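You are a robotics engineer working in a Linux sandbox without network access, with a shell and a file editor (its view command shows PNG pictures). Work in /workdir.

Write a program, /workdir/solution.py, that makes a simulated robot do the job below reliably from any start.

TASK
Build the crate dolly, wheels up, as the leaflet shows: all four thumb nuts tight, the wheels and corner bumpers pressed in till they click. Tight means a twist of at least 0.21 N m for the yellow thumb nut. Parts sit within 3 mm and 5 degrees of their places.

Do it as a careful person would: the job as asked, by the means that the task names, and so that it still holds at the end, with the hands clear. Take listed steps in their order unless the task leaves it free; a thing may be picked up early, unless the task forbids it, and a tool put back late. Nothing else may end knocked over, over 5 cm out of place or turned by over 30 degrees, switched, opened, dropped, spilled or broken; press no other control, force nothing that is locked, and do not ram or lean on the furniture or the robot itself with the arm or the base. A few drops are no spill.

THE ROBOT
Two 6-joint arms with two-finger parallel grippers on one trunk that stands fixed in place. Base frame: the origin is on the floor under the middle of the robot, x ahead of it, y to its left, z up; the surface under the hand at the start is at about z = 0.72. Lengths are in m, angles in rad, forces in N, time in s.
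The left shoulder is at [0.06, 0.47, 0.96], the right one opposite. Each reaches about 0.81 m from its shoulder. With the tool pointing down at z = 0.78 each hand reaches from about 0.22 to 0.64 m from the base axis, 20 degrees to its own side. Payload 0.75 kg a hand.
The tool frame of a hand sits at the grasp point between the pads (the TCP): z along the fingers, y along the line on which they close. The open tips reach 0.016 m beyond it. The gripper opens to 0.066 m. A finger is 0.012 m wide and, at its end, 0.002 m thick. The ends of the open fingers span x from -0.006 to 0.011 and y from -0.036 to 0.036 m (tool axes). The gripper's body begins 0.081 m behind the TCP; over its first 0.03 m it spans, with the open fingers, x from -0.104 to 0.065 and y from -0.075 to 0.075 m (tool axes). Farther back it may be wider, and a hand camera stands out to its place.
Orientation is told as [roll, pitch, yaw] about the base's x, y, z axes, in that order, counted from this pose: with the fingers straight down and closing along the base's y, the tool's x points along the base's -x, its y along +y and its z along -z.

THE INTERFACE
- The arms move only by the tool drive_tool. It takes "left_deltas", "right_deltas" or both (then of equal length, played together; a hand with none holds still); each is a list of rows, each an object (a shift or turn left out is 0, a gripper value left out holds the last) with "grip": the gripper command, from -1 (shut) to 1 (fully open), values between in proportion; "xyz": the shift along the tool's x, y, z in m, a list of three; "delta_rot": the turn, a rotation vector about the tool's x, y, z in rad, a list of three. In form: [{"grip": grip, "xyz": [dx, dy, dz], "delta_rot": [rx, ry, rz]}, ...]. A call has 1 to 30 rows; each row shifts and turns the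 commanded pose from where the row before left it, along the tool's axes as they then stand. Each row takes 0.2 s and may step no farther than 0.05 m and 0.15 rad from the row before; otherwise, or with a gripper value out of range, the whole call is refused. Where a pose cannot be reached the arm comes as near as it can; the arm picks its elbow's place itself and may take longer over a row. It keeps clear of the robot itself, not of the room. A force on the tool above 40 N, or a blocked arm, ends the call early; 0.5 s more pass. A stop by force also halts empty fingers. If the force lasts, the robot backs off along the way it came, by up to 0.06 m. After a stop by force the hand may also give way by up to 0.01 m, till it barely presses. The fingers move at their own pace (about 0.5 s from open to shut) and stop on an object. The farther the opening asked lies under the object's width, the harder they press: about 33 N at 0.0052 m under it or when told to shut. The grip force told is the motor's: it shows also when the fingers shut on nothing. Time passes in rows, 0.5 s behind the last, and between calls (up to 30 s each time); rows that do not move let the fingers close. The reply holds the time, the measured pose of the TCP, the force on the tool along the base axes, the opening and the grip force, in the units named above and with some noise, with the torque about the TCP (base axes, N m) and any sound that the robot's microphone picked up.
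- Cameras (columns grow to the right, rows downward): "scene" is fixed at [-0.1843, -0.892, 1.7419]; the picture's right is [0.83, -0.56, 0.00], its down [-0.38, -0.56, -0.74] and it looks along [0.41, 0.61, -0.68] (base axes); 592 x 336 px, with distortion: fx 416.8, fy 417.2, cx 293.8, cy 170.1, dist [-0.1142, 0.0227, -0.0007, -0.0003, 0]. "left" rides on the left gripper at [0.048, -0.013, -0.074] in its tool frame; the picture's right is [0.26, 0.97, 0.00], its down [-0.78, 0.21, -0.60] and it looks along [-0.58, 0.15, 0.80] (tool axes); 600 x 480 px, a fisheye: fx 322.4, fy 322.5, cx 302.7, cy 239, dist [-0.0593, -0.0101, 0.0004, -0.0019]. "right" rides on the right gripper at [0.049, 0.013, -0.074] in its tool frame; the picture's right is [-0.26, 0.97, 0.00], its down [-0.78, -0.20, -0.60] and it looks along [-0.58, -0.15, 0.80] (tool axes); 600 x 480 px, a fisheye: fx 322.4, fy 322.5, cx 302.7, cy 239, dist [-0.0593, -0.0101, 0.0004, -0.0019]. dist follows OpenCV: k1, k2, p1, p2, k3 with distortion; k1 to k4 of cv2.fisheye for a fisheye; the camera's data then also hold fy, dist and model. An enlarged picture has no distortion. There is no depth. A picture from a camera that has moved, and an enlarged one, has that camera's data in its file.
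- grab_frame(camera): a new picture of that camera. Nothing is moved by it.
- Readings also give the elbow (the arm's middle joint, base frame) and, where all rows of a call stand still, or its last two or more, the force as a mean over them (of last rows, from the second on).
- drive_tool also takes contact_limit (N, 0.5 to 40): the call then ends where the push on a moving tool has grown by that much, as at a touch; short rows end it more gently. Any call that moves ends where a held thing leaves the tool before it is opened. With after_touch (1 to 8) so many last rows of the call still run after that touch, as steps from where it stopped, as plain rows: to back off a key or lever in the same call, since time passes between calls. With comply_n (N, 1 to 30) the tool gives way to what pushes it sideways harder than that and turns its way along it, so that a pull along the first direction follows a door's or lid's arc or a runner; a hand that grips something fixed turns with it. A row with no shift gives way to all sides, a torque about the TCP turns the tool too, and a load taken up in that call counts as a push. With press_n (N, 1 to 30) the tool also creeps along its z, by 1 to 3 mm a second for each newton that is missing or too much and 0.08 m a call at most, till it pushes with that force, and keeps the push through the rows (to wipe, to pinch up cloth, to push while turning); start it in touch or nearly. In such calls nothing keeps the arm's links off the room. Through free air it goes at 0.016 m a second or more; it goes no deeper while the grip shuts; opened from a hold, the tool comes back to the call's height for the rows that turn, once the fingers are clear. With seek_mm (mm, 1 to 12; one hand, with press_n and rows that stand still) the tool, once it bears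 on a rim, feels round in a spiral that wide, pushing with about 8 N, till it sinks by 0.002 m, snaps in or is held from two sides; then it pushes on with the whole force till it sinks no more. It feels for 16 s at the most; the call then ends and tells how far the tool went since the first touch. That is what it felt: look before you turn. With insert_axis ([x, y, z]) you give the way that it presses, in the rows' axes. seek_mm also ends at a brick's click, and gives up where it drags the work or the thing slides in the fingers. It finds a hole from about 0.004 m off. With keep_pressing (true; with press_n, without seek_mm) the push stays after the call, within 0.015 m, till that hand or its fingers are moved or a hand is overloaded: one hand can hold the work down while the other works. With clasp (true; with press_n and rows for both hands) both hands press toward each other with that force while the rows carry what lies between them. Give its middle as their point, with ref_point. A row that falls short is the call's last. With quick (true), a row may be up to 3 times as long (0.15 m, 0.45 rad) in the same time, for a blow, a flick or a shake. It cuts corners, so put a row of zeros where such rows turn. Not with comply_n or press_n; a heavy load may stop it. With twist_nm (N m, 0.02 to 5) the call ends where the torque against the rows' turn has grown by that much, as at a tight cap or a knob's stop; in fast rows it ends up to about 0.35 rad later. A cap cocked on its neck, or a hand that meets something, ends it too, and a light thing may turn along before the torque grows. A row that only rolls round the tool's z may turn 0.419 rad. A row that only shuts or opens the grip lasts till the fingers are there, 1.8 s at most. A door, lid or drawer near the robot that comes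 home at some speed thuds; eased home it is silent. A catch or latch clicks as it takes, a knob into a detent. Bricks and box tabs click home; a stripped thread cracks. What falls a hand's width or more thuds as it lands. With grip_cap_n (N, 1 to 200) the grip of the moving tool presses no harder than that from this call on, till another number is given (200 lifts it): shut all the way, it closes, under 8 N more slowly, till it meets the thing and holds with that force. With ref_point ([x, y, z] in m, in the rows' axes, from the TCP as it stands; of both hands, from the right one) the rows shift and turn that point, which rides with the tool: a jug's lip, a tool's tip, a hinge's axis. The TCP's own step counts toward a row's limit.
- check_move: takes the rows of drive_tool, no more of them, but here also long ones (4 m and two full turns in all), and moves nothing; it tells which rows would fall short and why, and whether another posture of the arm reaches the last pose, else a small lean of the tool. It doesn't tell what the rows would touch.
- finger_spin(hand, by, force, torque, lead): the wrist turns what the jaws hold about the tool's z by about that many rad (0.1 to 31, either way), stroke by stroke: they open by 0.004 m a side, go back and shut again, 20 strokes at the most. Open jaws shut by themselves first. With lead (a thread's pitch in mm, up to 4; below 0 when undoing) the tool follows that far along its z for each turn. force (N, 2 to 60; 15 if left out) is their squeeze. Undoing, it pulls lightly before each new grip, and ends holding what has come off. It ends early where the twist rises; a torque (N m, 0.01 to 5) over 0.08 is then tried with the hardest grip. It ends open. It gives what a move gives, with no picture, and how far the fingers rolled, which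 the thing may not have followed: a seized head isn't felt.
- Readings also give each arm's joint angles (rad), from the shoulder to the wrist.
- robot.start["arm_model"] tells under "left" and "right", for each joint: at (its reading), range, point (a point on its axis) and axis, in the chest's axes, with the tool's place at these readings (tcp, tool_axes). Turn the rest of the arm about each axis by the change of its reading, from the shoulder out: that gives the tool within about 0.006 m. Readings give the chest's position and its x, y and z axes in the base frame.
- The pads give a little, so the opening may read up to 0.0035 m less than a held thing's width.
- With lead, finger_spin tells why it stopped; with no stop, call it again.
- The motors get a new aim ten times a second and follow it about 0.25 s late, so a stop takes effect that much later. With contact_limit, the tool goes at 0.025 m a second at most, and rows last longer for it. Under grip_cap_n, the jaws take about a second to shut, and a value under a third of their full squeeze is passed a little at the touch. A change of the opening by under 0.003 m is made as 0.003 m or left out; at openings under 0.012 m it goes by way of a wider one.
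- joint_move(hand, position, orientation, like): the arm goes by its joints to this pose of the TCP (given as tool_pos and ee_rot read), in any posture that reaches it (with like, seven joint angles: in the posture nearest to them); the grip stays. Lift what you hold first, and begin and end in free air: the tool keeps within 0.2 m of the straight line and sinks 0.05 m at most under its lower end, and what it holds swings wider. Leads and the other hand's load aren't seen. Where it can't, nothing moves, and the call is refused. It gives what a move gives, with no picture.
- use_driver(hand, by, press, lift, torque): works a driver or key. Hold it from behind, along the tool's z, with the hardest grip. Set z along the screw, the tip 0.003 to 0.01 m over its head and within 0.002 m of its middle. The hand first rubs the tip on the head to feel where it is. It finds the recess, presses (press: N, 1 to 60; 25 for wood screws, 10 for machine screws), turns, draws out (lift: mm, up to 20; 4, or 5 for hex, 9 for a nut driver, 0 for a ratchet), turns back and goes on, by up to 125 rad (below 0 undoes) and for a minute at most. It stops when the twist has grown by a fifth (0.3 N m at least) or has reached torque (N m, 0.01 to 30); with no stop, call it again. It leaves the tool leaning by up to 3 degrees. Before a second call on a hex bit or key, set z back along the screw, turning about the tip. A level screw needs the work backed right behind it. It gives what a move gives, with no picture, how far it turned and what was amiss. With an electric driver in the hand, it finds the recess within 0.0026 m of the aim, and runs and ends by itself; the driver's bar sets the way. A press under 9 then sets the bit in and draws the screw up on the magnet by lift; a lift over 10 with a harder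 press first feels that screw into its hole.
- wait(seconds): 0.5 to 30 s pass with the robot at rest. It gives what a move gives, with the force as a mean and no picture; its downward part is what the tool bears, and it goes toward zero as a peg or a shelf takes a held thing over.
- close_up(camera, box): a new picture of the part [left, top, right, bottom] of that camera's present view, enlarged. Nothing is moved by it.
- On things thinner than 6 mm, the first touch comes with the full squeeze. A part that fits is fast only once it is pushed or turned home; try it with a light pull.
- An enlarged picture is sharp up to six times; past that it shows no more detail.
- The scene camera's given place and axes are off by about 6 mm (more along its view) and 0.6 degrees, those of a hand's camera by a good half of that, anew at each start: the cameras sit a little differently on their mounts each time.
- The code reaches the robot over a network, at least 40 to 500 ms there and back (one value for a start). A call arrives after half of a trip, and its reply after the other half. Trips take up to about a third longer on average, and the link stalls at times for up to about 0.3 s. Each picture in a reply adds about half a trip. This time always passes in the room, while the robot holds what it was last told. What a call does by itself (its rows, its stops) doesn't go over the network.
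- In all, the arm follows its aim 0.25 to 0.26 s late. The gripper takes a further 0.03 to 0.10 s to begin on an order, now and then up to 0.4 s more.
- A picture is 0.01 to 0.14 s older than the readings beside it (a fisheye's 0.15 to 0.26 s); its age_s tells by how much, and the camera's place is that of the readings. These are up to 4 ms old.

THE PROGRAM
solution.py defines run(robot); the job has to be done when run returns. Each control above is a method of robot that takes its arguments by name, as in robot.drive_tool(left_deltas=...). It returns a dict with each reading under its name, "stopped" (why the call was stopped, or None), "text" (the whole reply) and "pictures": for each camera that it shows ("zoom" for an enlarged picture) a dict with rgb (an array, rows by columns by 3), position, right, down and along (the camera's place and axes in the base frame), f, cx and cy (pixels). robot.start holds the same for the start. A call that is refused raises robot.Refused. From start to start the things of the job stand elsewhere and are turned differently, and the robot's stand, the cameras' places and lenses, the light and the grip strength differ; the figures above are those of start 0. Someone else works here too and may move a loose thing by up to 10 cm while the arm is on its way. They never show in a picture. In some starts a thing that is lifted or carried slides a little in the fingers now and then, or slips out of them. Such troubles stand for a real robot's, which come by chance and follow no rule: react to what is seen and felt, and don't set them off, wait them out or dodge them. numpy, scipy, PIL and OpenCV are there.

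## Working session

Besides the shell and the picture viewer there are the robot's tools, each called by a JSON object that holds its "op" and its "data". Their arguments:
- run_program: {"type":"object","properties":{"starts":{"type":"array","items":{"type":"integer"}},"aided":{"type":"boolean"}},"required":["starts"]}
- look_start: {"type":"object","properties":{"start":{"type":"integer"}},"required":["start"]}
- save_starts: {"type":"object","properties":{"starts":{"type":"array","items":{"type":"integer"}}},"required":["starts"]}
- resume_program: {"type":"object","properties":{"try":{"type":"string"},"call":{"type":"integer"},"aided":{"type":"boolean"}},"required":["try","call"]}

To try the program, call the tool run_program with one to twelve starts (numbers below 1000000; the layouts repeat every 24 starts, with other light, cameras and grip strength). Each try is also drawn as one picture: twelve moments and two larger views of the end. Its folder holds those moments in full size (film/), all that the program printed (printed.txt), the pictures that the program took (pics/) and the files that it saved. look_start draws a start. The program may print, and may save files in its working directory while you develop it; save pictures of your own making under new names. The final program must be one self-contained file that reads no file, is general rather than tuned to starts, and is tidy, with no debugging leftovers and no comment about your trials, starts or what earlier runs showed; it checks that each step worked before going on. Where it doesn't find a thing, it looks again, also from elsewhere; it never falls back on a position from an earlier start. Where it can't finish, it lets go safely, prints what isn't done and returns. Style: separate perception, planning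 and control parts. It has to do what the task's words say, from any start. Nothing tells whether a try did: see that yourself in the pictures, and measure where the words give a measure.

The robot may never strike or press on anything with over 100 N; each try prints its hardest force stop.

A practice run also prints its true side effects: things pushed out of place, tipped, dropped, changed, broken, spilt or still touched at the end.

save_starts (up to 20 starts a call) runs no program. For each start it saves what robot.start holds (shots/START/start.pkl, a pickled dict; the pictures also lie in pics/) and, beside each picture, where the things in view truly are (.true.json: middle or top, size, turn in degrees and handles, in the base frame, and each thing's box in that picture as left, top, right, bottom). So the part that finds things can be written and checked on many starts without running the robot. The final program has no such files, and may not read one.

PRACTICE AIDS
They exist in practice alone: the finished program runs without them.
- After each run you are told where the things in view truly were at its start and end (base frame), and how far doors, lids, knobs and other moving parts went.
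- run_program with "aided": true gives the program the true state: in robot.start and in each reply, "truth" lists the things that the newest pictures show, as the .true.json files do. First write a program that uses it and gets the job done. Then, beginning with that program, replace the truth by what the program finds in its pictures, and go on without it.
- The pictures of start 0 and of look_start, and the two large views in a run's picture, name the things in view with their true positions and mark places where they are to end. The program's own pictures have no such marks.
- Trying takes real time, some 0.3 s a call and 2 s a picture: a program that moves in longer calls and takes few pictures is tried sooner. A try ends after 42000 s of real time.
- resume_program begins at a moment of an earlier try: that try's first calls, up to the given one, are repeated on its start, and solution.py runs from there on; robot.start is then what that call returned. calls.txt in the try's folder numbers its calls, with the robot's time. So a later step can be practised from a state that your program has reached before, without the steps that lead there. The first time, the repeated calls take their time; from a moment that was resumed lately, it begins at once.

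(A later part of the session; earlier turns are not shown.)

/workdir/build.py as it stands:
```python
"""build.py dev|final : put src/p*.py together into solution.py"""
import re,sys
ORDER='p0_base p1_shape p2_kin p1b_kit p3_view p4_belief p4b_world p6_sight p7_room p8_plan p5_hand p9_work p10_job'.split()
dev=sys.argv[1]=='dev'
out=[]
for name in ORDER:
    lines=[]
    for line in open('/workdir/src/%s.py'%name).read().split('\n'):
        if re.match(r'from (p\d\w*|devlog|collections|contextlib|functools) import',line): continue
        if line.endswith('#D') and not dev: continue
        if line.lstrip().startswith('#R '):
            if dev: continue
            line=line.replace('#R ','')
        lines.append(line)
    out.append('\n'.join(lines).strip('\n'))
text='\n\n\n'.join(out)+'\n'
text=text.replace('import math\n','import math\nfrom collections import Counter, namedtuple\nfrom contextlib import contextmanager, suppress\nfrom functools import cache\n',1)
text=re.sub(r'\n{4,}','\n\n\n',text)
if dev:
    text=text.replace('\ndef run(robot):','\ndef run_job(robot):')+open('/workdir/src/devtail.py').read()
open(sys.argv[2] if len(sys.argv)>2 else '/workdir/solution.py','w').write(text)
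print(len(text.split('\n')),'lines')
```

```bash
cd /workdir; rm -rf src_024; cp -r src src_024; python3 build.py final tmp/final_check.py; python3 tmp/lint.py tmp/final_check.py; python3 build.py dev; wc -l solution.py tmp/final_check.py; df -h /workdir | tail -1; ls runs
```

```text
3094 lines
once: ['__len__', '__str__']
undefined: ['refusal']
attr never read: []
twice: []
3205 lines
  3204 solution.py
  3093 tmp/final_check.py
  6297 total
/dev/vda        252G  2.6G   79G   4% /
002_start1
004_start0
005_start0
006_start0
007_start0
008_start0
009_start0
009_start10
009_start22
009_start5
010_start0
010_start1
010_start2
010_start3
011_start0
011_start2
011_start20
011_start9
012_start0
012_start11
012_start2
012_start9
013_start0
014_start0
015_start0
016_start0
016_start14
016_start19
017_start24
017_start25
017_start26
017_start27
017_start28
017_start29
017_start30
017_start31
017_start32
017_start33
017_start34
017_start35
018_start0
018_start1
018_start3
019_start0
020_start12
020_start13
020_start14
020_start15
020_start16
020_start17
020_start18
020_start19
020_start20
020_start21
020_start22
020_start23
021_start48
021_start49
021_start50
021_start51
021_start52
021_start53
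021_start54
021_start55
021_start56
021_start57
021_start58
021_start59
022_start60
022_start61
022_start62
022_start63
022_start64
022_start65
022_start66
022_start67
022_start68
022_start69
022_start70
022_start71
023_start72
023_start73
023_start74
023_start75
023_start76
023_start77
023_start78
023_start79
023_start80
023_start81
023_start82
023_start83
```

```bash
cd /workdir; cat src/devtail.py
```

```text
# development logging
import pickle, sys, time, types
np.set_printoptions(precision=1, suppress=True, linewidth=220)
LOG = {}


def note(*a):
    print(LOG["robot"]._n, *['%.2f' % x if isinstance(x, (float, np.floating)) else x for x in a], file=LOG["f"], flush=True)


def show(view, tag, bodies, others=()):
    LOG["k"] = LOG.get("k", 0) + 1
    image = cv2.resize(view.rgb[:, :, ::-1], None, fx=2, fy=2)
    for x, y in Outline(view, bodies, others).pixels:
        cv2.circle(image, (int(2 * x + 1), int(2 * y + 1)), 1, (0, 255, 0), -1)
    cv2.imwrite('o%04d_%s%d.jpg' % (LOG["robot"]._n, tag, LOG["k"] % 10), image, [cv2.IMWRITE_JPEG_QUALITY, 70])


def checkpoint(job):
    robot, job.rig.robot = job.rig.robot, None
    with open('s%04d.pkl' % robot._n, 'wb') as f:
        pickle.dump(job, f)
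    job.rig.robot = robot
    note('CHECKPOINT t=%.0f cpu=%.0f' % (robot._time, time.process_time()))
    if job.troubles >= 12 or time.time() - robot._t > 6800:
        job.troubles = job.MOST_TROUBLES
        raise SystemExit


class Logged:
    def __init__(s, robot):
        s._r, s.start, s.Refused, s._f = robot, robot.start, robot.Refused, open('log.pkl', 'wb')
        s._n, s._time, s._t = 0, 0, time.time()
        s._dump('start', {}, robot.start)

    def _dump(s, name, kw, r):
        r = dict(r)
        r['pictures'] = {c: {a: b for a, b in p.items() if a != 'rgb'} for c, p in r.get('pictures', {}).items()}
        pickle.dump((s._n, name, kw, r, time.time() - s._t), s._f)
        s._f.flush()

    def __getattr__(s, name):
        def call(**kw):
            if time.time() - s._t > 7500:
                raise SystemExit('wall time')
            r = getattr(s._r, name)(**kw)
            s._n, s._time = s._n + 1, r.get('time', s._time)
            s._dump(name, kw, r)
            return r
        return call


def run(robot):
    module = sys.modules['p10_job'] = types.ModuleType('p10_job')
    for name, thing in list(globals().items()):
        if isinstance(thing, type) and thing.__module__ == Job.__module__ and thing is not Job:
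            thing.__module__ = 'p10_job'
            setattr(module, name, thing)
    Job.__module__, module.Job = 'p10_job', Job
    LOG.update(f=open('x.txt', 'w'), robot=Logged(robot))
    try:
        run_job(LOG["robot"])
    except SystemExit:
        print('stopped early')
```

{"op": "run_program", "data": {"starts": [84,85,86,87,88,89,90,91,92,93,94,95]}}

```text
start 84: the program ran to its end; ended at 2053 s after 1320 calls; force stops 0; side effects: none; picture: runs/024_start84/film.png
truly, at the start (base frame, m): dolly brace middle [0.357, 0.192, 0.74], turned -90.0 degrees; dolly brace middle [0.357, -0.152, 0.74], turned -90.0 degrees; wheel fork middle [0.466, 0.278, 0.747], turned -90.0 degrees; wheel fork middle [0.593, 0.278, 0.747], turned -90.0 degrees; wheel fork middle [0.465, -0.238, 0.747], turned -90.0 degrees; wheel fork middle [0.592, -0.238, 0.747], turned -90.0 degrees; yellow thumb nut middle [0.398, 0.513, 0.728], turned -110.0 degrees; dolly wheel middle [0.474, 0.347, 0.745], turned 110.0 degrees; corner bumper middle [0.346, 0.428, 0.736], turned -5.0 degrees; yellow thumb nut middle [0.485, 0.518, 0.728], turned 97.0 degrees; dolly wheel middle [0.63, 0.343, 0.745], turned -29.0 degrees; corner bumper middle [0.597, 0.413, 0.736], turned -90.0 degrees; yellow thumb nut middle [0.446, -0.309, 0.734], turned 55.0 degrees; dolly wheel middle [0.507, -0.308, 0.751], turned -90.0 degrees; corner bumper middle [0.68, -0.343, 0.734], turned -48.0 degrees; yellow thumb nut middle [0.34, -0.433, 0.728], turned 125.0 degrees
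truly, at the end (base frame, m): dolly brace middle [0.468, 0.019, 0.746], turned -91.0 degrees; dolly brace middle [0.6, 0.018, 0.746], turned -91.0 degrees; wheel fork middle [0.601, 0.124, 0.771], turned 179.0 degrees; wheel fork middle [0.469, 0.126, 0.771], turned 180.0 degrees; wheel fork middle [0.599, -0.089, 0.771], turned -1.0 degrees; wheel fork middle [0.468, -0.087, 0.771], turned -1.0 degrees; dolly wheel middle [0.602, 0.153, 0.784], turned 180.0 degrees; corner bumper middle [0.423, 0.207, 0.753], turned -49.0 degrees; yellow thumb nut middle [0.6, 0.091, 0.761], turned -4.0 degrees; dolly wheel middle [0.469, 0.154, 0.784], turned 180.0 degrees; yellow thumb nut middle [0.599, -0.053, 0.761], turned -67.0 degrees; dolly wheel middle [0.599, -0.117, 0.784], turned -1.0 degrees; corner bumper middle [0.42, -0.167, 0.753], turned -80.0 degrees; yellow thumb nut middle [0.467, -0.052, 0.761], turned -84.0 degrees; dolly wheel middle [0.467, -0.115, 0.784], turned -1.0 degrees; corner bumper middle [0.644, -0.169, 0.753], turned -99.0 degrees
The dolly is built.

start 85: the program ran to its end; ended at 1901 s after 1282 calls; force stops 0; side effects: none; picture: runs/024_start85/film.png
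truly, at the start (base frame, m): dolly brace middle [0.307, 0.042, 0.74], turned -90.0 degrees; dolly brace middle [0.307, -0.302, 0.74], turned -90.0 degrees; wheel fork middle [0.421, 0.298, 0.746], turned -75.0 degrees; wheel fork middle [0.543, 0.128, 0.747], turned -90.0 degrees; wheel fork middle [0.415, -0.388, 0.747], turned -90.0 degrees; wheel fork middle [0.542, -0.388, 0.747], turned -90.0 degrees; yellow thumb nut middle [0.241, 0.139, 0.728], turned 41.0 degrees; dolly wheel middle [0.374, 0.204, 0.745], turned -138.0 degrees; corner bumper middle [0.297, 0.283, 0.736], turned -161.0 degrees; yellow thumb nut middle [0.623, 0.349, 0.728], turned -74.0 degrees; dolly wheel middle [0.549, 0.185, 0.745], turned -84.0 degrees; corner bumper middle [0.547, 0.263, 0.736], turned -90.0 degrees; yellow thumb nut middle [0.377, -0.455, 0.734], turned -90.0 degrees; dolly wheel middle [0.457, -0.458, 0.751], turned -90.0 degrees; corner bumper middle [0.294, -0.495, 0.736], turned 80.0 degrees; yellow thumb nut middle [0.482, -0.558, 0.731], turned 110.0 degrees
truly, at the end (base frame, m): dolly brace middle [0.548, -0.133, 0.746], turned -90.0 degrees; dolly brace middle [0.417, -0.131, 0.746], turned 90.0 degrees; wheel fork middle [0.55, -0.025, 0.771], turned 180.0 degrees; wheel fork middle [0.418, -0.025, 0.771], turned 180.0 degrees; wheel fork middle [0.416, -0.238, 0.771], turned 0.0 degrees; wheel fork middle [0.548, -0.238, 0.771], turned 0.0 degrees; yellow thumb nut middle [0.417, -0.059, 0.761], turned -9.0 degrees; dolly wheel middle [0.55, 0.003, 0.784], turned 180.0 degrees; corner bumper middle [0.596, 0.055, 0.753], turned -55.0 degrees; yellow thumb nut middle [0.549, -0.06, 0.761], turned -52.0 degrees; dolly wheel middle [0.418, 0.003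, 0.784], turned 180.0 degrees; corner bumper middle [0.372, 0.056, 0.753], turned -150.0 degrees; yellow thumb nut middle [0.548, -0.204, 0.761], turned 27.0 degrees; dolly wheel middle [0.548, -0.267, 0.784], turned 0.0 degrees; corner bumper middle [0.369, -0.318, 0.753], turned 137.0 degrees; yellow thumb nut middle [0.416, -0.203, 0.761], turned 149.0 degrees
The dolly is built.

start 86: the program ran to its end; ended at 2208 s after 1377 calls; force stops 0; side effects: none; picture: runs/024_start86/film.png
truly, at the start (base frame, m): dolly brace middle [0.407, 0.192, 0.74], turned -90.0 degrees; dolly brace middle [0.407, -0.152, 0.74], turned -90.0 degrees; wheel fork middle [0.516, 0.278, 0.747], turned -90.0 degrees; wheel fork middle [0.643, 0.278, 0.747], turned -90.0 degrees; wheel fork middle [0.515, -0.238, 0.747], turned -90.0 degrees; wheel fork middle [0.642, -0.238, 0.747], turned -90.0 degrees; yellow thumb nut middle [0.526, 0.346, 0.734], turned -148.0 degrees; dolly wheel middle [0.471, 0.484, 0.739], turned -30.0 degrees; corner bumper middle [0.622, 0.5, 0.73], turned -177.0 degrees; yellow thumb nut middle [0.443, 0.407, 0.734], turned 170.0 degrees; dolly wheel middle [0.706, 0.418, 0.745], turned -80.0 degrees; corner bumper middle [0.705, 0.336, 0.736], turned -85.0 degrees; yellow thumb nut middle [0.477, -0.305, 0.734], turned -90.0 degrees; dolly wheel middle [0.557, -0.308, 0.751], turned -90.0 degrees; corner bumper middle [0.745, -0.333, 0.73], turned -61.0 degrees; yellow thumb nut middle [0.417, -0.434, 0.728], turned -68.0 degrees
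truly, at the end (base frame, m): dolly brace middle [0.514, 0.032, 0.746], turned -92.0 degrees; dolly brace middle [0.645, 0.028, 0.746], turned -92.0 degrees; wheel fork middle [0.519, 0.139, 0.771], turned 178.0 degrees; wheel fork middle [0.65, 0.133, 0.771], turned 178.0 degrees; wheel fork middle [0.642, -0.079, 0.771], turned -2.0 degrees; wheel fork middle [0.51, -0.074, 0.771], turned -2.0 degrees; yellow thumb nut middle [0.648, 0.099, 0.761], turned -93.0 degrees; dolly wheel middle [0.52, 0.167, 0.784], turned 178.0 degrees; corner bumper middle [0.699, 0.212, 0.753], turned -149.0 degrees; yellow thumb nut middle [0.517, 0.104, 0.761], turned 15.0 degrees; dolly wheel middle [0.651, 0.162, 0.784], turned 178.0 degrees; corner bumper middle [0.475, 0.221, 0.753], turned 151.0 degrees; yellow thumb nut middle [0.511, -0.04, 0.761], turned -116.0 degrees; dolly wheel middle [0.641, -0.108, 0.784], turned -3.0 degrees; corner bumper middle [0.461, -0.153, 0.753], turned -152.0 degrees; yellow thumb nut middle [0.643, -0.045, 0.761], turned 44.0 degrees
The dolly is built.

start 87: the program ran to its end; ended at 2121 s after 1262 calls; force stops 0; side effects: none; picture: runs/024_start87/film.png
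truly, at the start (base frame, m): dolly brace middle [0.357, 0.192, 0.74], turned -90.0 degrees; dolly brace middle [0.357, -0.152, 0.74], turned -90.0 degrees; wheel fork middle [0.465, 0.278, 0.747], turned -90.0 degrees; wheel fork middle [0.592, 0.278, 0.747], turned -90.0 degrees; wheel fork middle [0.465, -0.238, 0.747], turned -90.0 degrees; wheel fork middle [0.592, -0.238, 0.747], turned -90.0 degrees; yellow thumb nut middle [0.337, 0.425, 0.734], turned -161.0 degrees; dolly wheel middle [0.566, 0.515, 0.739], turned -155.0 degrees; corner bumper middle [0.372, 0.49, 0.73], turned -11.0 degrees; yellow thumb nut middle [0.297, 0.333, 0.728], turned -100.0 degrees; dolly wheel middle [0.567, 0.391, 0.745], turned 136.0 degrees; corner bumper middle [0.669, 0.376, 0.736], turned 176.0 degrees; yellow thumb nut middle [0.41, -0.288, 0.734], turned -19.0 degrees; dolly wheel middle [0.472, -0.302, 0.745], turned -169.0 degrees; corner bumper middle [0.446, -0.428, 0.73], turned -51.0 degrees; yellow thumb nut middle [0.672, -0.422, 0.728], turned 48.0 degrees
truly, at the end (base frame, m): dolly brace middle [0.467, 0.021, 0.746], turned -90.0 degrees; dolly brace middle [0.599, 0.019, 0.746], turned -90.0 degrees; wheel fork middle [0.6, 0.126, 0.771], turned 180.0 degrees; wheel fork middle [0.468, 0.127, 0.771], turned 180.0 degrees; wheel fork middle [0.467, -0.086, 0.771], turned 0.0 degrees; wheel fork middle [0.598, -0.087, 0.771], turned 0.0 degrees; yellow thumb nut middle [0.467, 0.092, 0.761], turned 27.0 degrees; dolly wheel middle [0.468, 0.156, 0.784], turned 180.0 degrees; corner bumper middle [0.645, 0.207, 0.753], turned -149.0 degrees; yellow thumb nut middle [0.599, 0.092, 0.761], turned 99.0 degrees; dolly wheel middle [0.6, 0.154, 0.784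], turned -180.0 degrees; corner bumper middle [0.421, 0.208, 0.753], turned -143.0 degrees; yellow thumb nut middle [0.598, -0.052, 0.761], turned -97.0 degrees; dolly wheel middle [0.598, -0.116, 0.784], turned -179.0 degrees; corner bumper middle [0.42, -0.166, 0.753], turned 33.0 degrees; yellow thumb nut middle [0.466, -0.052, 0.761], turned 89.0 degrees
truly, parts that move: barcode reader clear key slides from 0 (shut) to 2 (open) mm: -0 at the start, -0 to -0 on the way, -0 at the end; barcode reader power key slides from 0 (shut) to 2 (open) mm: -0 at the start, -0 to -0 on the way, -0 at the end; left full carton flap turns from 0 (shut) to 190 (open) degrees: 243 at the start, 243 to 243 on the way, 243 at the end
The dolly is built.

start 88: the program ran to its end; ended at 432 s after 276 calls; force stops 0; side effects: none; picture: runs/024_start88/film.png
truly, at the start (base frame, m): dolly brace middle [0.357, 0.192, 0.74], turned -90.0 degrees; dolly brace middle [0.357, -0.152, 0.74], turned -90.0 degrees; wheel fork middle [0.465, 0.278, 0.747], turned -90.0 degrees; wheel fork middle [0.625, 0.481, 0.744], turned 41.0 degrees; wheel fork middle [0.465, -0.238, 0.747], turned -90.0 degrees; wheel fork middle [0.612, -0.237, 0.747], turned 92.0 degrees; yellow thumb nut middle [0.381, 0.52, 0.728], turned -175.0 degrees; dolly wheel middle [0.506, 0.393, 0.745], turned -72.0 degrees; corner bumper middle [0.35, 0.393, 0.736], turned 2.0 degrees; yellow thumb nut middle [0.482, 0.486, 0.728], turned 30.0 degrees; dolly wheel middle [0.576, 0.304, 0.745], turned -65.0 degrees; corner bumper middle [0.66, 0.358, 0.736], turned 139.0 degrees; yellow thumb nut middle [0.427, -0.305, 0.734], turned -90.0 degrees; dolly wheel middle [0.507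, -0.308, 0.751], turned -90.0 degrees; corner bumper middle [0.592, -0.41, 0.734], turned -166.0 degrees; yellow thumb nut middle [0.444, -0.426, 0.728], turned -159.0 degrees
truly, at the end (base frame, m): dolly brace middle [0.442, 0.076, 0.746], turned -90.0 degrees; dolly brace middle [0.359, -0.151, 0.74], turned -90.0 degrees; wheel fork middle [0.42, 0.35, 0.747], turned -90.0 degrees; wheel fork middle [0.625, 0.481, 0.744], turned 41.0 degrees; wheel fork middle [0.466, -0.238, 0.747], turned -90.0 degrees; wheel fork middle [0.612, -0.237, 0.747], turned 92.0 degrees; yellow thumb nut middle [0.381, 0.52, 0.728], turned -175.0 degrees; dolly wheel middle [0.506, 0.393, 0.745], turned -72.0 degrees; corner bumper middle [0.35, 0.393, 0.736], turned 2.0 degrees; yellow thumb nut middle [0.482, 0.486, 0.728], turned 30.0 degrees; dolly wheel middle [0.553, 0.349, 0.745], turned -150.0 degrees; corner bumper middle [0.66, 0.358, 0.736], turned 139.0 degrees; yellow thumb nut middle [0.427, -0.305, 0.734], turned -90.0 degrees; dolly wheel middle [0.507, -0.308, 0.751], turned -90.0 degrees; corner bumper middle [0.592, -0.41, 0.734], turned -166.0 degrees; dolly wheel middle [0.597, -0.308, 0.751], turned -90.0 degrees
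Not done: far brace, far left fork, far left nut, far left wheel, far left bumper, far right fork, far right nut, far right wheel, far right bumper, near left fork, near left nut, near left wheel, near left bumper, near right fork, near right nut, near right wheel, near right bumper
stopped early

start 89: the program ran to its end; ended at 2268 s after 1195 calls; force stops 0; side effects: none; picture: runs/024_start89/film.png
truly, at the start (base frame, m): dolly brace middle [0.307, 0.142, 0.74], turned -90.0 degrees; dolly brace middle [0.307, -0.202, 0.74], turned -90.0 degrees; wheel fork middle [0.393, 0.327, 0.747], turned -75.0 degrees; wheel fork middle [0.543, 0.228, 0.747], turned -90.0 degrees; wheel fork middle [0.415, -0.288, 0.747], turned -90.0 degrees; wheel fork middle [0.6, -0.276, 0.747], turned -82.0 degrees; yellow thumb nut middle [0.248, 0.139, 0.728], turned 165.0 degrees; dolly wheel middle [0.464, 0.435, 0.739], turned -12.0 degrees; corner bumper middle [0.267, 0.415, 0.73], turned 19.0 degrees; yellow thumb nut middle [0.33, 0.429, 0.728], turned 175.0 degrees; dolly wheel middle [0.509, 0.29, 0.745], turned -29.0 degrees; corner bumper middle [0.592, 0.311, 0.736], turned 3.0 degrees; yellow thumb nut middle [0.377, -0.355, 0.734], turned -90.0 degrees; dolly wheel middle [0.626, -0.36, 0.741], turned 0.0 degrees; corner bumper middle [0.368, -0.482, 0.73], turned 103.0 degrees; yellow thumb nut middle [0.29, -0.432, 0.734], turned 77.0 degrees
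truly, at the end (base frame, m): dolly brace middle [0.549, -0.029, 0.746], turned -90.0 degrees; dolly brace middle [0.418, -0.029, 0.746], turned -90.0 degrees; wheel fork middle [0.549, 0.077, 0.771], turned 180.0 degrees; wheel fork middle [0.417, 0.077, 0.771], turned 180.0 degrees; wheel fork middle [0.55, -0.137, 0.771], turned 0.0 degrees; wheel fork middle [0.418, -0.136, 0.771], turned 0.0 degrees; yellow thumb nut middle [0.549, 0.043, 0.761], turned -115.0 degrees; dolly wheel middle [0.549, 0.106, 0.784], turned 180.0 degrees; corner bumper middle [0.371, 0.157, 0.753], turned 1.0 degrees; yellow thumb nut middle [0.417, 0.042, 0.761], turned 25.0 degrees; dolly wheel middle [0.417, 0.105, 0.784], turned -180.0 degrees; corner bumper middle [0.595, 0.158, 0.753], turned -178.0 degrees; yellow thumb nut middle [0.549, -0.101, 0.761], turned -5.0 degrees; dolly wheel middle [0.55, -0.165, 0.784], turned -180.0 degrees; corner bumper middle [0.371, -0.217, 0.753], turned -166.0 degrees; yellow thumb nut middle [0.417, -0.102, 0.761], turned -147.0 degrees
The dolly is built.

start 90: the program ran to its end; ended at 823 s after 438 calls; force stops 9, the hardest at 57 N; side effects: none; picture: runs/024_start90/film.png
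truly, at the start (base frame, m): dolly brace middle [0.407, 0.242, 0.74], turned -90.0 degrees; dolly brace middle [0.407, -0.102, 0.74], turned -90.0 degrees; wheel fork middle [0.43, 0.483, 0.747], turned -69.0 degrees; wheel fork middle [0.642, 0.328, 0.747], turned -90.0 degrees; wheel fork middle [0.515, -0.188, 0.747], turned -90.0 degrees; wheel fork middle [0.642, -0.188, 0.747], turned -90.0 degrees; yellow thumb nut middle [0.347, 0.402, 0.728], turned 9.0 degrees; dolly wheel middle [0.634, 0.565, 0.739], turned -77.0 degrees; corner bumper middle [0.533, 0.439, 0.736], turned 16.0 degrees; yellow thumb nut middle [0.348, 0.205, 0.728], turned -158.0 degrees; dolly wheel middle [0.694, 0.389, 0.745], turned -42.0 degrees; corner bumper middle [0.629, 0.457, 0.736], turned -90.0 degrees; yellow thumb nut middle [0.462, -0.237, 0.734], turned 80.0 degrees; dolly wheel middle [0.557, -0.258, 0.751], turned -90.0 degrees; corner bumper middle [0.584, -0.359, 0.735], turned 19.0 degrees; yellow thumb nut middle [0.495, -0.382, 0.728], turned 65.0 degrees
truly, at the end (base frame, m): dolly brace middle [0.384, 0.055, 0.754], turned -90.0 degrees; dolly brace middle [0.517, 0.055, 0.748], turned -90.0 degrees; wheel fork middle [0.43, 0.483, 0.747], turned -69.0 degrees; wheel fork middle [0.517, 0.162, 0.773], turned -180.0 degrees; wheel fork middle [0.386, -0.051, 0.779], turned 0.0 degrees; wheel fork middle [0.519, -0.05, 0.773], turned 0.0 degrees; yellow thumb nut middle [0.347, 0.402, 0.728], turned 9.0 degrees; dolly wheel middle [0.634, 0.565, 0.739], turned -77.0 degrees; corner bumper middle [0.533, 0.439, 0.736], turned 16.0 degrees; yellow thumb nut middle [0.481, 0.345, 0.734], turned 82.0 degrees; dolly wheel middle [0.694, 0.389, 0.745], turned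 -43.0 degrees; corner bumper middle [0.629, 0.457, 0.736], turned -90.0 degrees; yellow thumb nut middle [0.462, -0.237, 0.734], turned 80.0 degrees; dolly wheel middle [0.557, -0.258, 0.751], turned -90.0 degrees; corner bumper middle [0.584, -0.359, 0.734], turned 19.0 degrees; yellow thumb nut middle [0.495, -0.382, 0.728], turned 65.0 degrees
Not done: far left nut, far left wheel, far left bumper, far right nut, far right wheel, far right bumper, near left fork, near left nut, near left wheel, near left bumper, near right nut, near right wheel, near right bumper
stopped early

start 91: the program ran to its end; ended at 1999 s after 1311 calls; force stops 0; side effects: none; picture: runs/024_start91/film.png
truly, at the start (base frame, m): dolly brace middle [0.407, 0.092, 0.74], turned -90.0 degrees; dolly brace middle [0.407, -0.252, 0.74], turned -90.0 degrees; wheel fork middle [0.513, 0.219, 0.747], turned -162.0 degrees; wheel fork middle [0.643, 0.178, 0.747], turned -90.0 degrees; wheel fork middle [0.515, -0.338, 0.747], turned -90.0 degrees; wheel fork middle [0.642, -0.338, 0.747], turned -90.0 degrees; yellow thumb nut middle [0.348, 0.167, 0.728], turned -96.0 degrees; dolly wheel middle [0.568, 0.409, 0.739], turned -141.0 degrees; corner bumper middle [0.479, 0.425, 0.73], turned 134.0 degrees; yellow thumb nut middle [0.433, 0.285, 0.734], turned -97.0 degrees; dolly wheel middle [0.612, 0.301, 0.745], turned 126.0 degrees; corner bumper middle [0.692, 0.307, 0.736], turned 69.0 degrees; yellow thumb nut middle [0.477, -0.405, 0.734], turned -90.0 degrees; dolly wheel middle [0.557, -0.408, 0.751], turned -90.0 degrees; corner bumper middle [0.547, -0.504, 0.736], turned -63.0 degrees; yellow thumb nut middle [0.41, -0.521, 0.728], turned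 142.0 degrees
truly, at the end (base frame, m): dolly brace middle [0.648, -0.081, 0.746], turned -90.0 degrees; dolly brace middle [0.516, -0.081, 0.746], turned -90.0 degrees; wheel fork middle [0.516, 0.026, 0.771], turned -180.0 degrees; wheel fork middle [0.648, 0.026, 0.771], turned -180.0 degrees; wheel fork middle [0.517, -0.187, 0.771], turned 0.0 degrees; wheel fork middle [0.649, -0.187, 0.771], turned 0.0 degrees; yellow thumb nut middle [0.648, -0.009, 0.761], turned 170.0 degrees; dolly wheel middle [0.516, 0.054, 0.784], turned -180.0 degrees; corner bumper middle [0.694, 0.106, 0.753], turned -76.0 degrees; yellow thumb nut middle [0.516, -0.009, 0.761], turned 156.0 degrees; dolly wheel middle [0.648, 0.054, 0.784], turned -180.0 degrees; corner bumper middle [0.47, 0.106, 0.753], turned -37.0 degrees; yellow thumb nut middle [0.648, -0.153, 0.761], turned 41.0 degrees; dolly wheel middle [0.649, -0.216, 0.784], turned -180.0 degrees; corner bumper middle [0.695, -0.268, 0.753], turned -7.0 degrees; yellow thumb nut middle [0.516, -0.153, 0.761], turned -145.0 degrees
The dolly is built.

start 92: the program ran to its end; ended at 1999 s after 1287 calls; force stops 0; side effects: none; picture: runs/024_start92/film.png
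truly, at the start (base frame, m): dolly brace middle [0.307, 0.192, 0.74], turned -90.0 degrees; dolly brace middle [0.307, -0.152, 0.74], turned -90.0 degrees; wheel fork middle [0.319, 0.442, 0.747], turned -123.0 degrees; wheel fork middle [0.543, 0.278, 0.747], turned -90.0 degrees; wheel fork middle [0.415, -0.238, 0.747], turned -90.0 degrees; wheel fork middle [0.542, -0.238, 0.747], turned -90.0 degrees; yellow thumb nut middle [0.245, 0.257, 0.728], turned 1.0 degrees; dolly wheel middle [0.407, 0.449, 0.739], turned 78.0 degrees; corner bumper middle [0.465, 0.43, 0.736], turned 96.0 degrees; yellow thumb nut middle [0.389, 0.527, 0.728], turned 21.0 degrees; dolly wheel middle [0.603, 0.341, 0.745], turned -82.0 degrees; corner bumper middle [0.524, 0.383, 0.736], turned 87.0 degrees; yellow thumb nut middle [0.377, -0.305, 0.734], turned -90.0 degrees; dolly wheel middle [0.648, -0.306, 0.739], turned -89.0 degrees; corner bumper middle [0.542, -0.393, 0.736], turned 113.0 degrees; yellow thumb nut middle [0.473, -0.408, 0.731], turned 129.0 degrees
truly, at the end (base frame, m): dolly brace middle [0.413, 0.02, 0.746], turned -91.0 degrees; dolly brace middle [0.546, 0.019, 0.746], turned -91.0 degrees; wheel fork middle [0.414, 0.127, 0.771], turned 179.0 degrees; wheel fork middle [0.547, 0.125, 0.771], turned 180.0 degrees; wheel fork middle [0.412, -0.087, 0.771], turned -1.0 degrees; wheel fork middle [0.545, -0.088, 0.771], turned -1.0 degrees; yellow thumb nut middle [0.546, 0.09, 0.761], turned -170.0 degrees; dolly wheel middle [0.415, 0.155, 0.784], turned 179.0 degrees; corner bumper middle [0.593, 0.205, 0.753], turned 18.0 degrees; yellow thumb nut middle [0.414, 0.091, 0.761], turned 74.0 degrees; dolly wheel middle [0.547, 0.154, 0.784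], turned 180.0 degrees; corner bumper middle [0.369, 0.207, 0.753], turned -62.0 degrees; yellow thumb nut middle [0.413, -0.053, 0.761], turned -153.0 degrees; dolly wheel middle [0.411, -0.115, 0.784], turned 179.0 degrees; corner bumper middle [0.589, -0.169, 0.753], turned 127.0 degrees; yellow thumb nut middle [0.545, -0.054, 0.761], turned -170.0 degrees
The dolly is built.

start 93: the program ran to its end; ended at 2849 s after 1323 calls; force stops 0; side effects: none; picture: runs/024_start93/film.png
truly, at the start (base frame, m): dolly brace middle [0.357, 0.142, 0.74], turned -90.0 degrees; dolly brace middle [0.357, -0.202, 0.74], turned -90.0 degrees; wheel fork middle [0.465, 0.228, 0.747], turned -90.0 degrees; wheel fork middle [0.592, 0.228, 0.747], turned -90.0 degrees; wheel fork middle [0.465, -0.288, 0.747], turned -90.0 degrees; wheel fork middle [0.63, -0.279, 0.747], turned -78.0 degrees; yellow thumb nut middle [0.295, 0.215, 0.728], turned -80.0 degrees; dolly wheel middle [0.302, 0.158, 0.739], turned 84.0 degrees; corner bumper middle [0.45, 0.331, 0.736], turned 144.0 degrees; yellow thumb nut middle [0.38, 0.386, 0.734], turned -78.0 degrees; dolly wheel middle [0.657, 0.294, 0.745], turned 104.0 degrees; corner bumper middle [0.558, 0.306, 0.736], turned -151.0 degrees; yellow thumb nut middle [0.427, -0.355, 0.734], turned -90.0 degrees; dolly wheel middle [0.507, -0.358, 0.751], turned -90.0 degrees; corner bumper middle [0.676, -0.439, 0.734], turned -50.0 degrees; yellow thumb nut middle [0.354, -0.484, 0.728], turned -172.0 degrees
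truly, at the end (base frame, m): dolly brace middle [0.463, -0.02, 0.749], turned -90.0 degrees; dolly brace middle [0.332, -0.021, 0.754], turned -90.0 degrees; wheel fork middle [0.464, 0.087, 0.773], turned -180.0 degrees; wheel fork middle [0.465, -0.125, 0.773], turned 0.0 degrees; wheel fork middle [0.334, -0.127, 0.779], turned 0.0 degrees; dolly wheel middle [0.394, 0.299, 0.745], turned 175.0 degrees; corner bumper middle [0.45, 0.333, 0.736], turned 147.0 degrees; yellow thumb nut middle [0.38, 0.386, 0.734], turned -78.0 degrees; dolly wheel middle [0.629, 0.287, 0.745], turned 2.0 degrees; yellow thumb nut middle [0.427, -0.355, 0.734], turned -90.0 degrees; dolly wheel middle [0.507, -0.358, 0.751], turned -90.0 degrees; corner bumper middle [0.677, -0.439, 0.734], turned -50.0 degrees; yellow thumb nut middle [0.354, -0.484, 0.728], turned -172.0 degrees; dolly wheel middle [0.597, -0.358, 0.751], turned -90.0 degrees; corner bumper middle [0.546, -0.443, 0.736], turned 39.0 degrees; barcode reader clear key middle [0.366, 0.588, 0.763], slid to -0.0 (shut 0.0, open 0.002)
truly, parts that move: barcode reader clear key slides from 0 (shut) to 2 (open) mm: -0 at the start, -0 to -0 on the way, -0 at the end
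Not done: far left nut, far left wheel, far left bumper, far right nut, far right wheel, far right bumper, near left fork, near left nut, near left wheel, near left bumper, near right nut, near right wheel, near right bumper

start 94: the program ran to its end; ended at 2300 s after 1300 calls; force stops 0; side effects: none; picture: runs/024_start94/film.png
truly, at the start (base frame, m): dolly brace middle [0.357, 0.092, 0.74], turned -90.0 degrees; dolly brace middle [0.357, -0.252, 0.74], turned -90.0 degrees; wheel fork middle [0.466, 0.21, 0.747], turned 9.0 degrees; wheel fork middle [0.638, 0.169, 0.747], turned -93.0 degrees; wheel fork middle [0.465, -0.338, 0.747], turned -90.0 degrees; wheel fork middle [0.592, -0.338, 0.747], turned -90.0 degrees; yellow thumb nut middle [0.512, 0.372, 0.728], turned -94.0 degrees; dolly wheel middle [0.584, 0.392, 0.739], turned 80.0 degrees; corner bumper middle [0.388, 0.382, 0.73], turned -5.0 degrees; yellow thumb nut middle [0.325, 0.289, 0.734], turned -70.0 degrees; dolly wheel middle [0.654, 0.289, 0.745], turned -97.0 degrees; corner bumper middle [0.597, 0.313, 0.736], turned -90.0 degrees; yellow thumb nut middle [0.427, -0.405, 0.734], turned -90.0 degrees; dolly wheel middle [0.507, -0.408, 0.751], turned -90.0 degrees; corner bumper middle [0.496, -0.532, 0.73], turned -136.0 degrees; yellow thumb nut middle [0.372, -0.439, 0.734], turned 111.0 degrees
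truly, at the end (base frame, m): dolly brace middle [0.597, -0.079, 0.746], turned -90.0 degrees; dolly brace middle [0.465, -0.079, 0.746], turned -90.0 degrees; wheel fork middle [0.597, 0.028, 0.771], turned 180.0 degrees; wheel fork middle [0.465, 0.027, 0.771], turned -180.0 degrees; wheel fork middle [0.597, -0.185, 0.771], turned 0.0 degrees; wheel fork middle [0.465, -0.185, 0.771], turned 0.0 degrees; yellow thumb nut middle [0.597, -0.007, 0.761], turned -140.0 degrees; dolly wheel middle [0.465, 0.056, 0.784], turned -179.0 degrees; corner bumper middle [0.419, 0.108, 0.753], turned -124.0 degrees; yellow thumb nut middle [0.465, -0.007, 0.761], turned 135.0 degrees; dolly wheel middle [0.597, 0.056, 0.784], turned 180.0 degrees; corner bumper middle [0.643, 0.107, 0.753], turned 1.0 degrees; yellow thumb nut middle [0.597, -0.151, 0.761], turned 60.0 degrees; dolly wheel middle [0.597, -0.214, 0.784], turned -180.0 degrees; corner bumper middle [0.642, -0.267, 0.753], turned -75.0 degrees; yellow thumb nut middle [0.465, -0.151, 0.761], turned -129.0 degrees
The dolly is built.

start 95: the program ran to its end; ended at 1949 s after 1300 calls; force stops 0; side effects: none; picture: runs/024_start95/film.png
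truly, at the start (base frame, m): dolly brace middle [0.357, 0.142, 0.74], turned -90.0 degrees; dolly brace middle [0.357, -0.202, 0.74], turned -90.0 degrees; wheel fork middle [0.331, 0.356, 0.747], turned 86.0 degrees; wheel fork middle [0.592, 0.228, 0.747], turned -90.0 degrees; wheel fork middle [0.465, -0.288, 0.747], turned -90.0 degrees; wheel fork middle [0.61, -0.27, 0.747], turned 103.0 degrees; yellow thumb nut middle [0.443, 0.45, 0.728], turned 170.0 degrees; dolly wheel middle [0.542, 0.459, 0.739], turned 84.0 degrees; corner bumper middle [0.464, 0.291, 0.736], turned 41.0 degrees; yellow thumb nut middle [0.413, 0.226, 0.734], turned 58.0 degrees; dolly wheel middle [0.556, 0.342, 0.745], turned 171.0 degrees; corner bumper middle [0.65, 0.362, 0.736], turned -76.0 degrees; yellow thumb nut middle [0.443, -0.338, 0.734], turned -31.0 degrees; dolly wheel middle [0.549, -0.36, 0.745], turned -90.0 degrees; corner bumper middle [0.529, -0.482, 0.73], turned -2.0 degrees; yellow thumb nut middle [0.394, -0.404, 0.734], turned 32.0 degrees
truly, at the end (base frame, m): dolly brace middle [0.599, -0.032, 0.746], turned -90.0 degrees; dolly brace middle [0.467, -0.032, 0.746], turned -90.0 degrees; wheel fork middle [0.468, 0.075, 0.771], turned 180.0 degrees; wheel fork middle [0.6, 0.074, 0.771], turned 179.0 degrees; wheel fork middle [0.599, -0.139, 0.771], turned 0.0 degrees; wheel fork middle [0.467, -0.138, 0.771], turned 0.0 degrees; yellow thumb nut middle [0.467, 0.041, 0.761], turned 166.0 degrees; dolly wheel middle [0.468, 0.103, 0.784], turned 179.0 degrees; corner bumper middle [0.645, 0.155, 0.753], turned 23.0 degrees; yellow thumb nut middle [0.599, 0.04, 0.761], turned -41.0 degrees; dolly wheel middle [0.6, 0.103, 0.784], turned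 179.0 degrees; corner bumper middle [0.421, 0.156, 0.753], turned 29.0 degrees; yellow thumb nut middle [0.598, -0.104, 0.761], turned -107.0 degrees; dolly wheel middle [0.599, -0.167, 0.784], turned -180.0 degrees; corner bumper middle [0.644, -0.219, 0.753], turned 61.0 degrees; yellow thumb nut middle [0.466, -0.103, 0.761], turned -48.0 degrees
The dolly is built.
```

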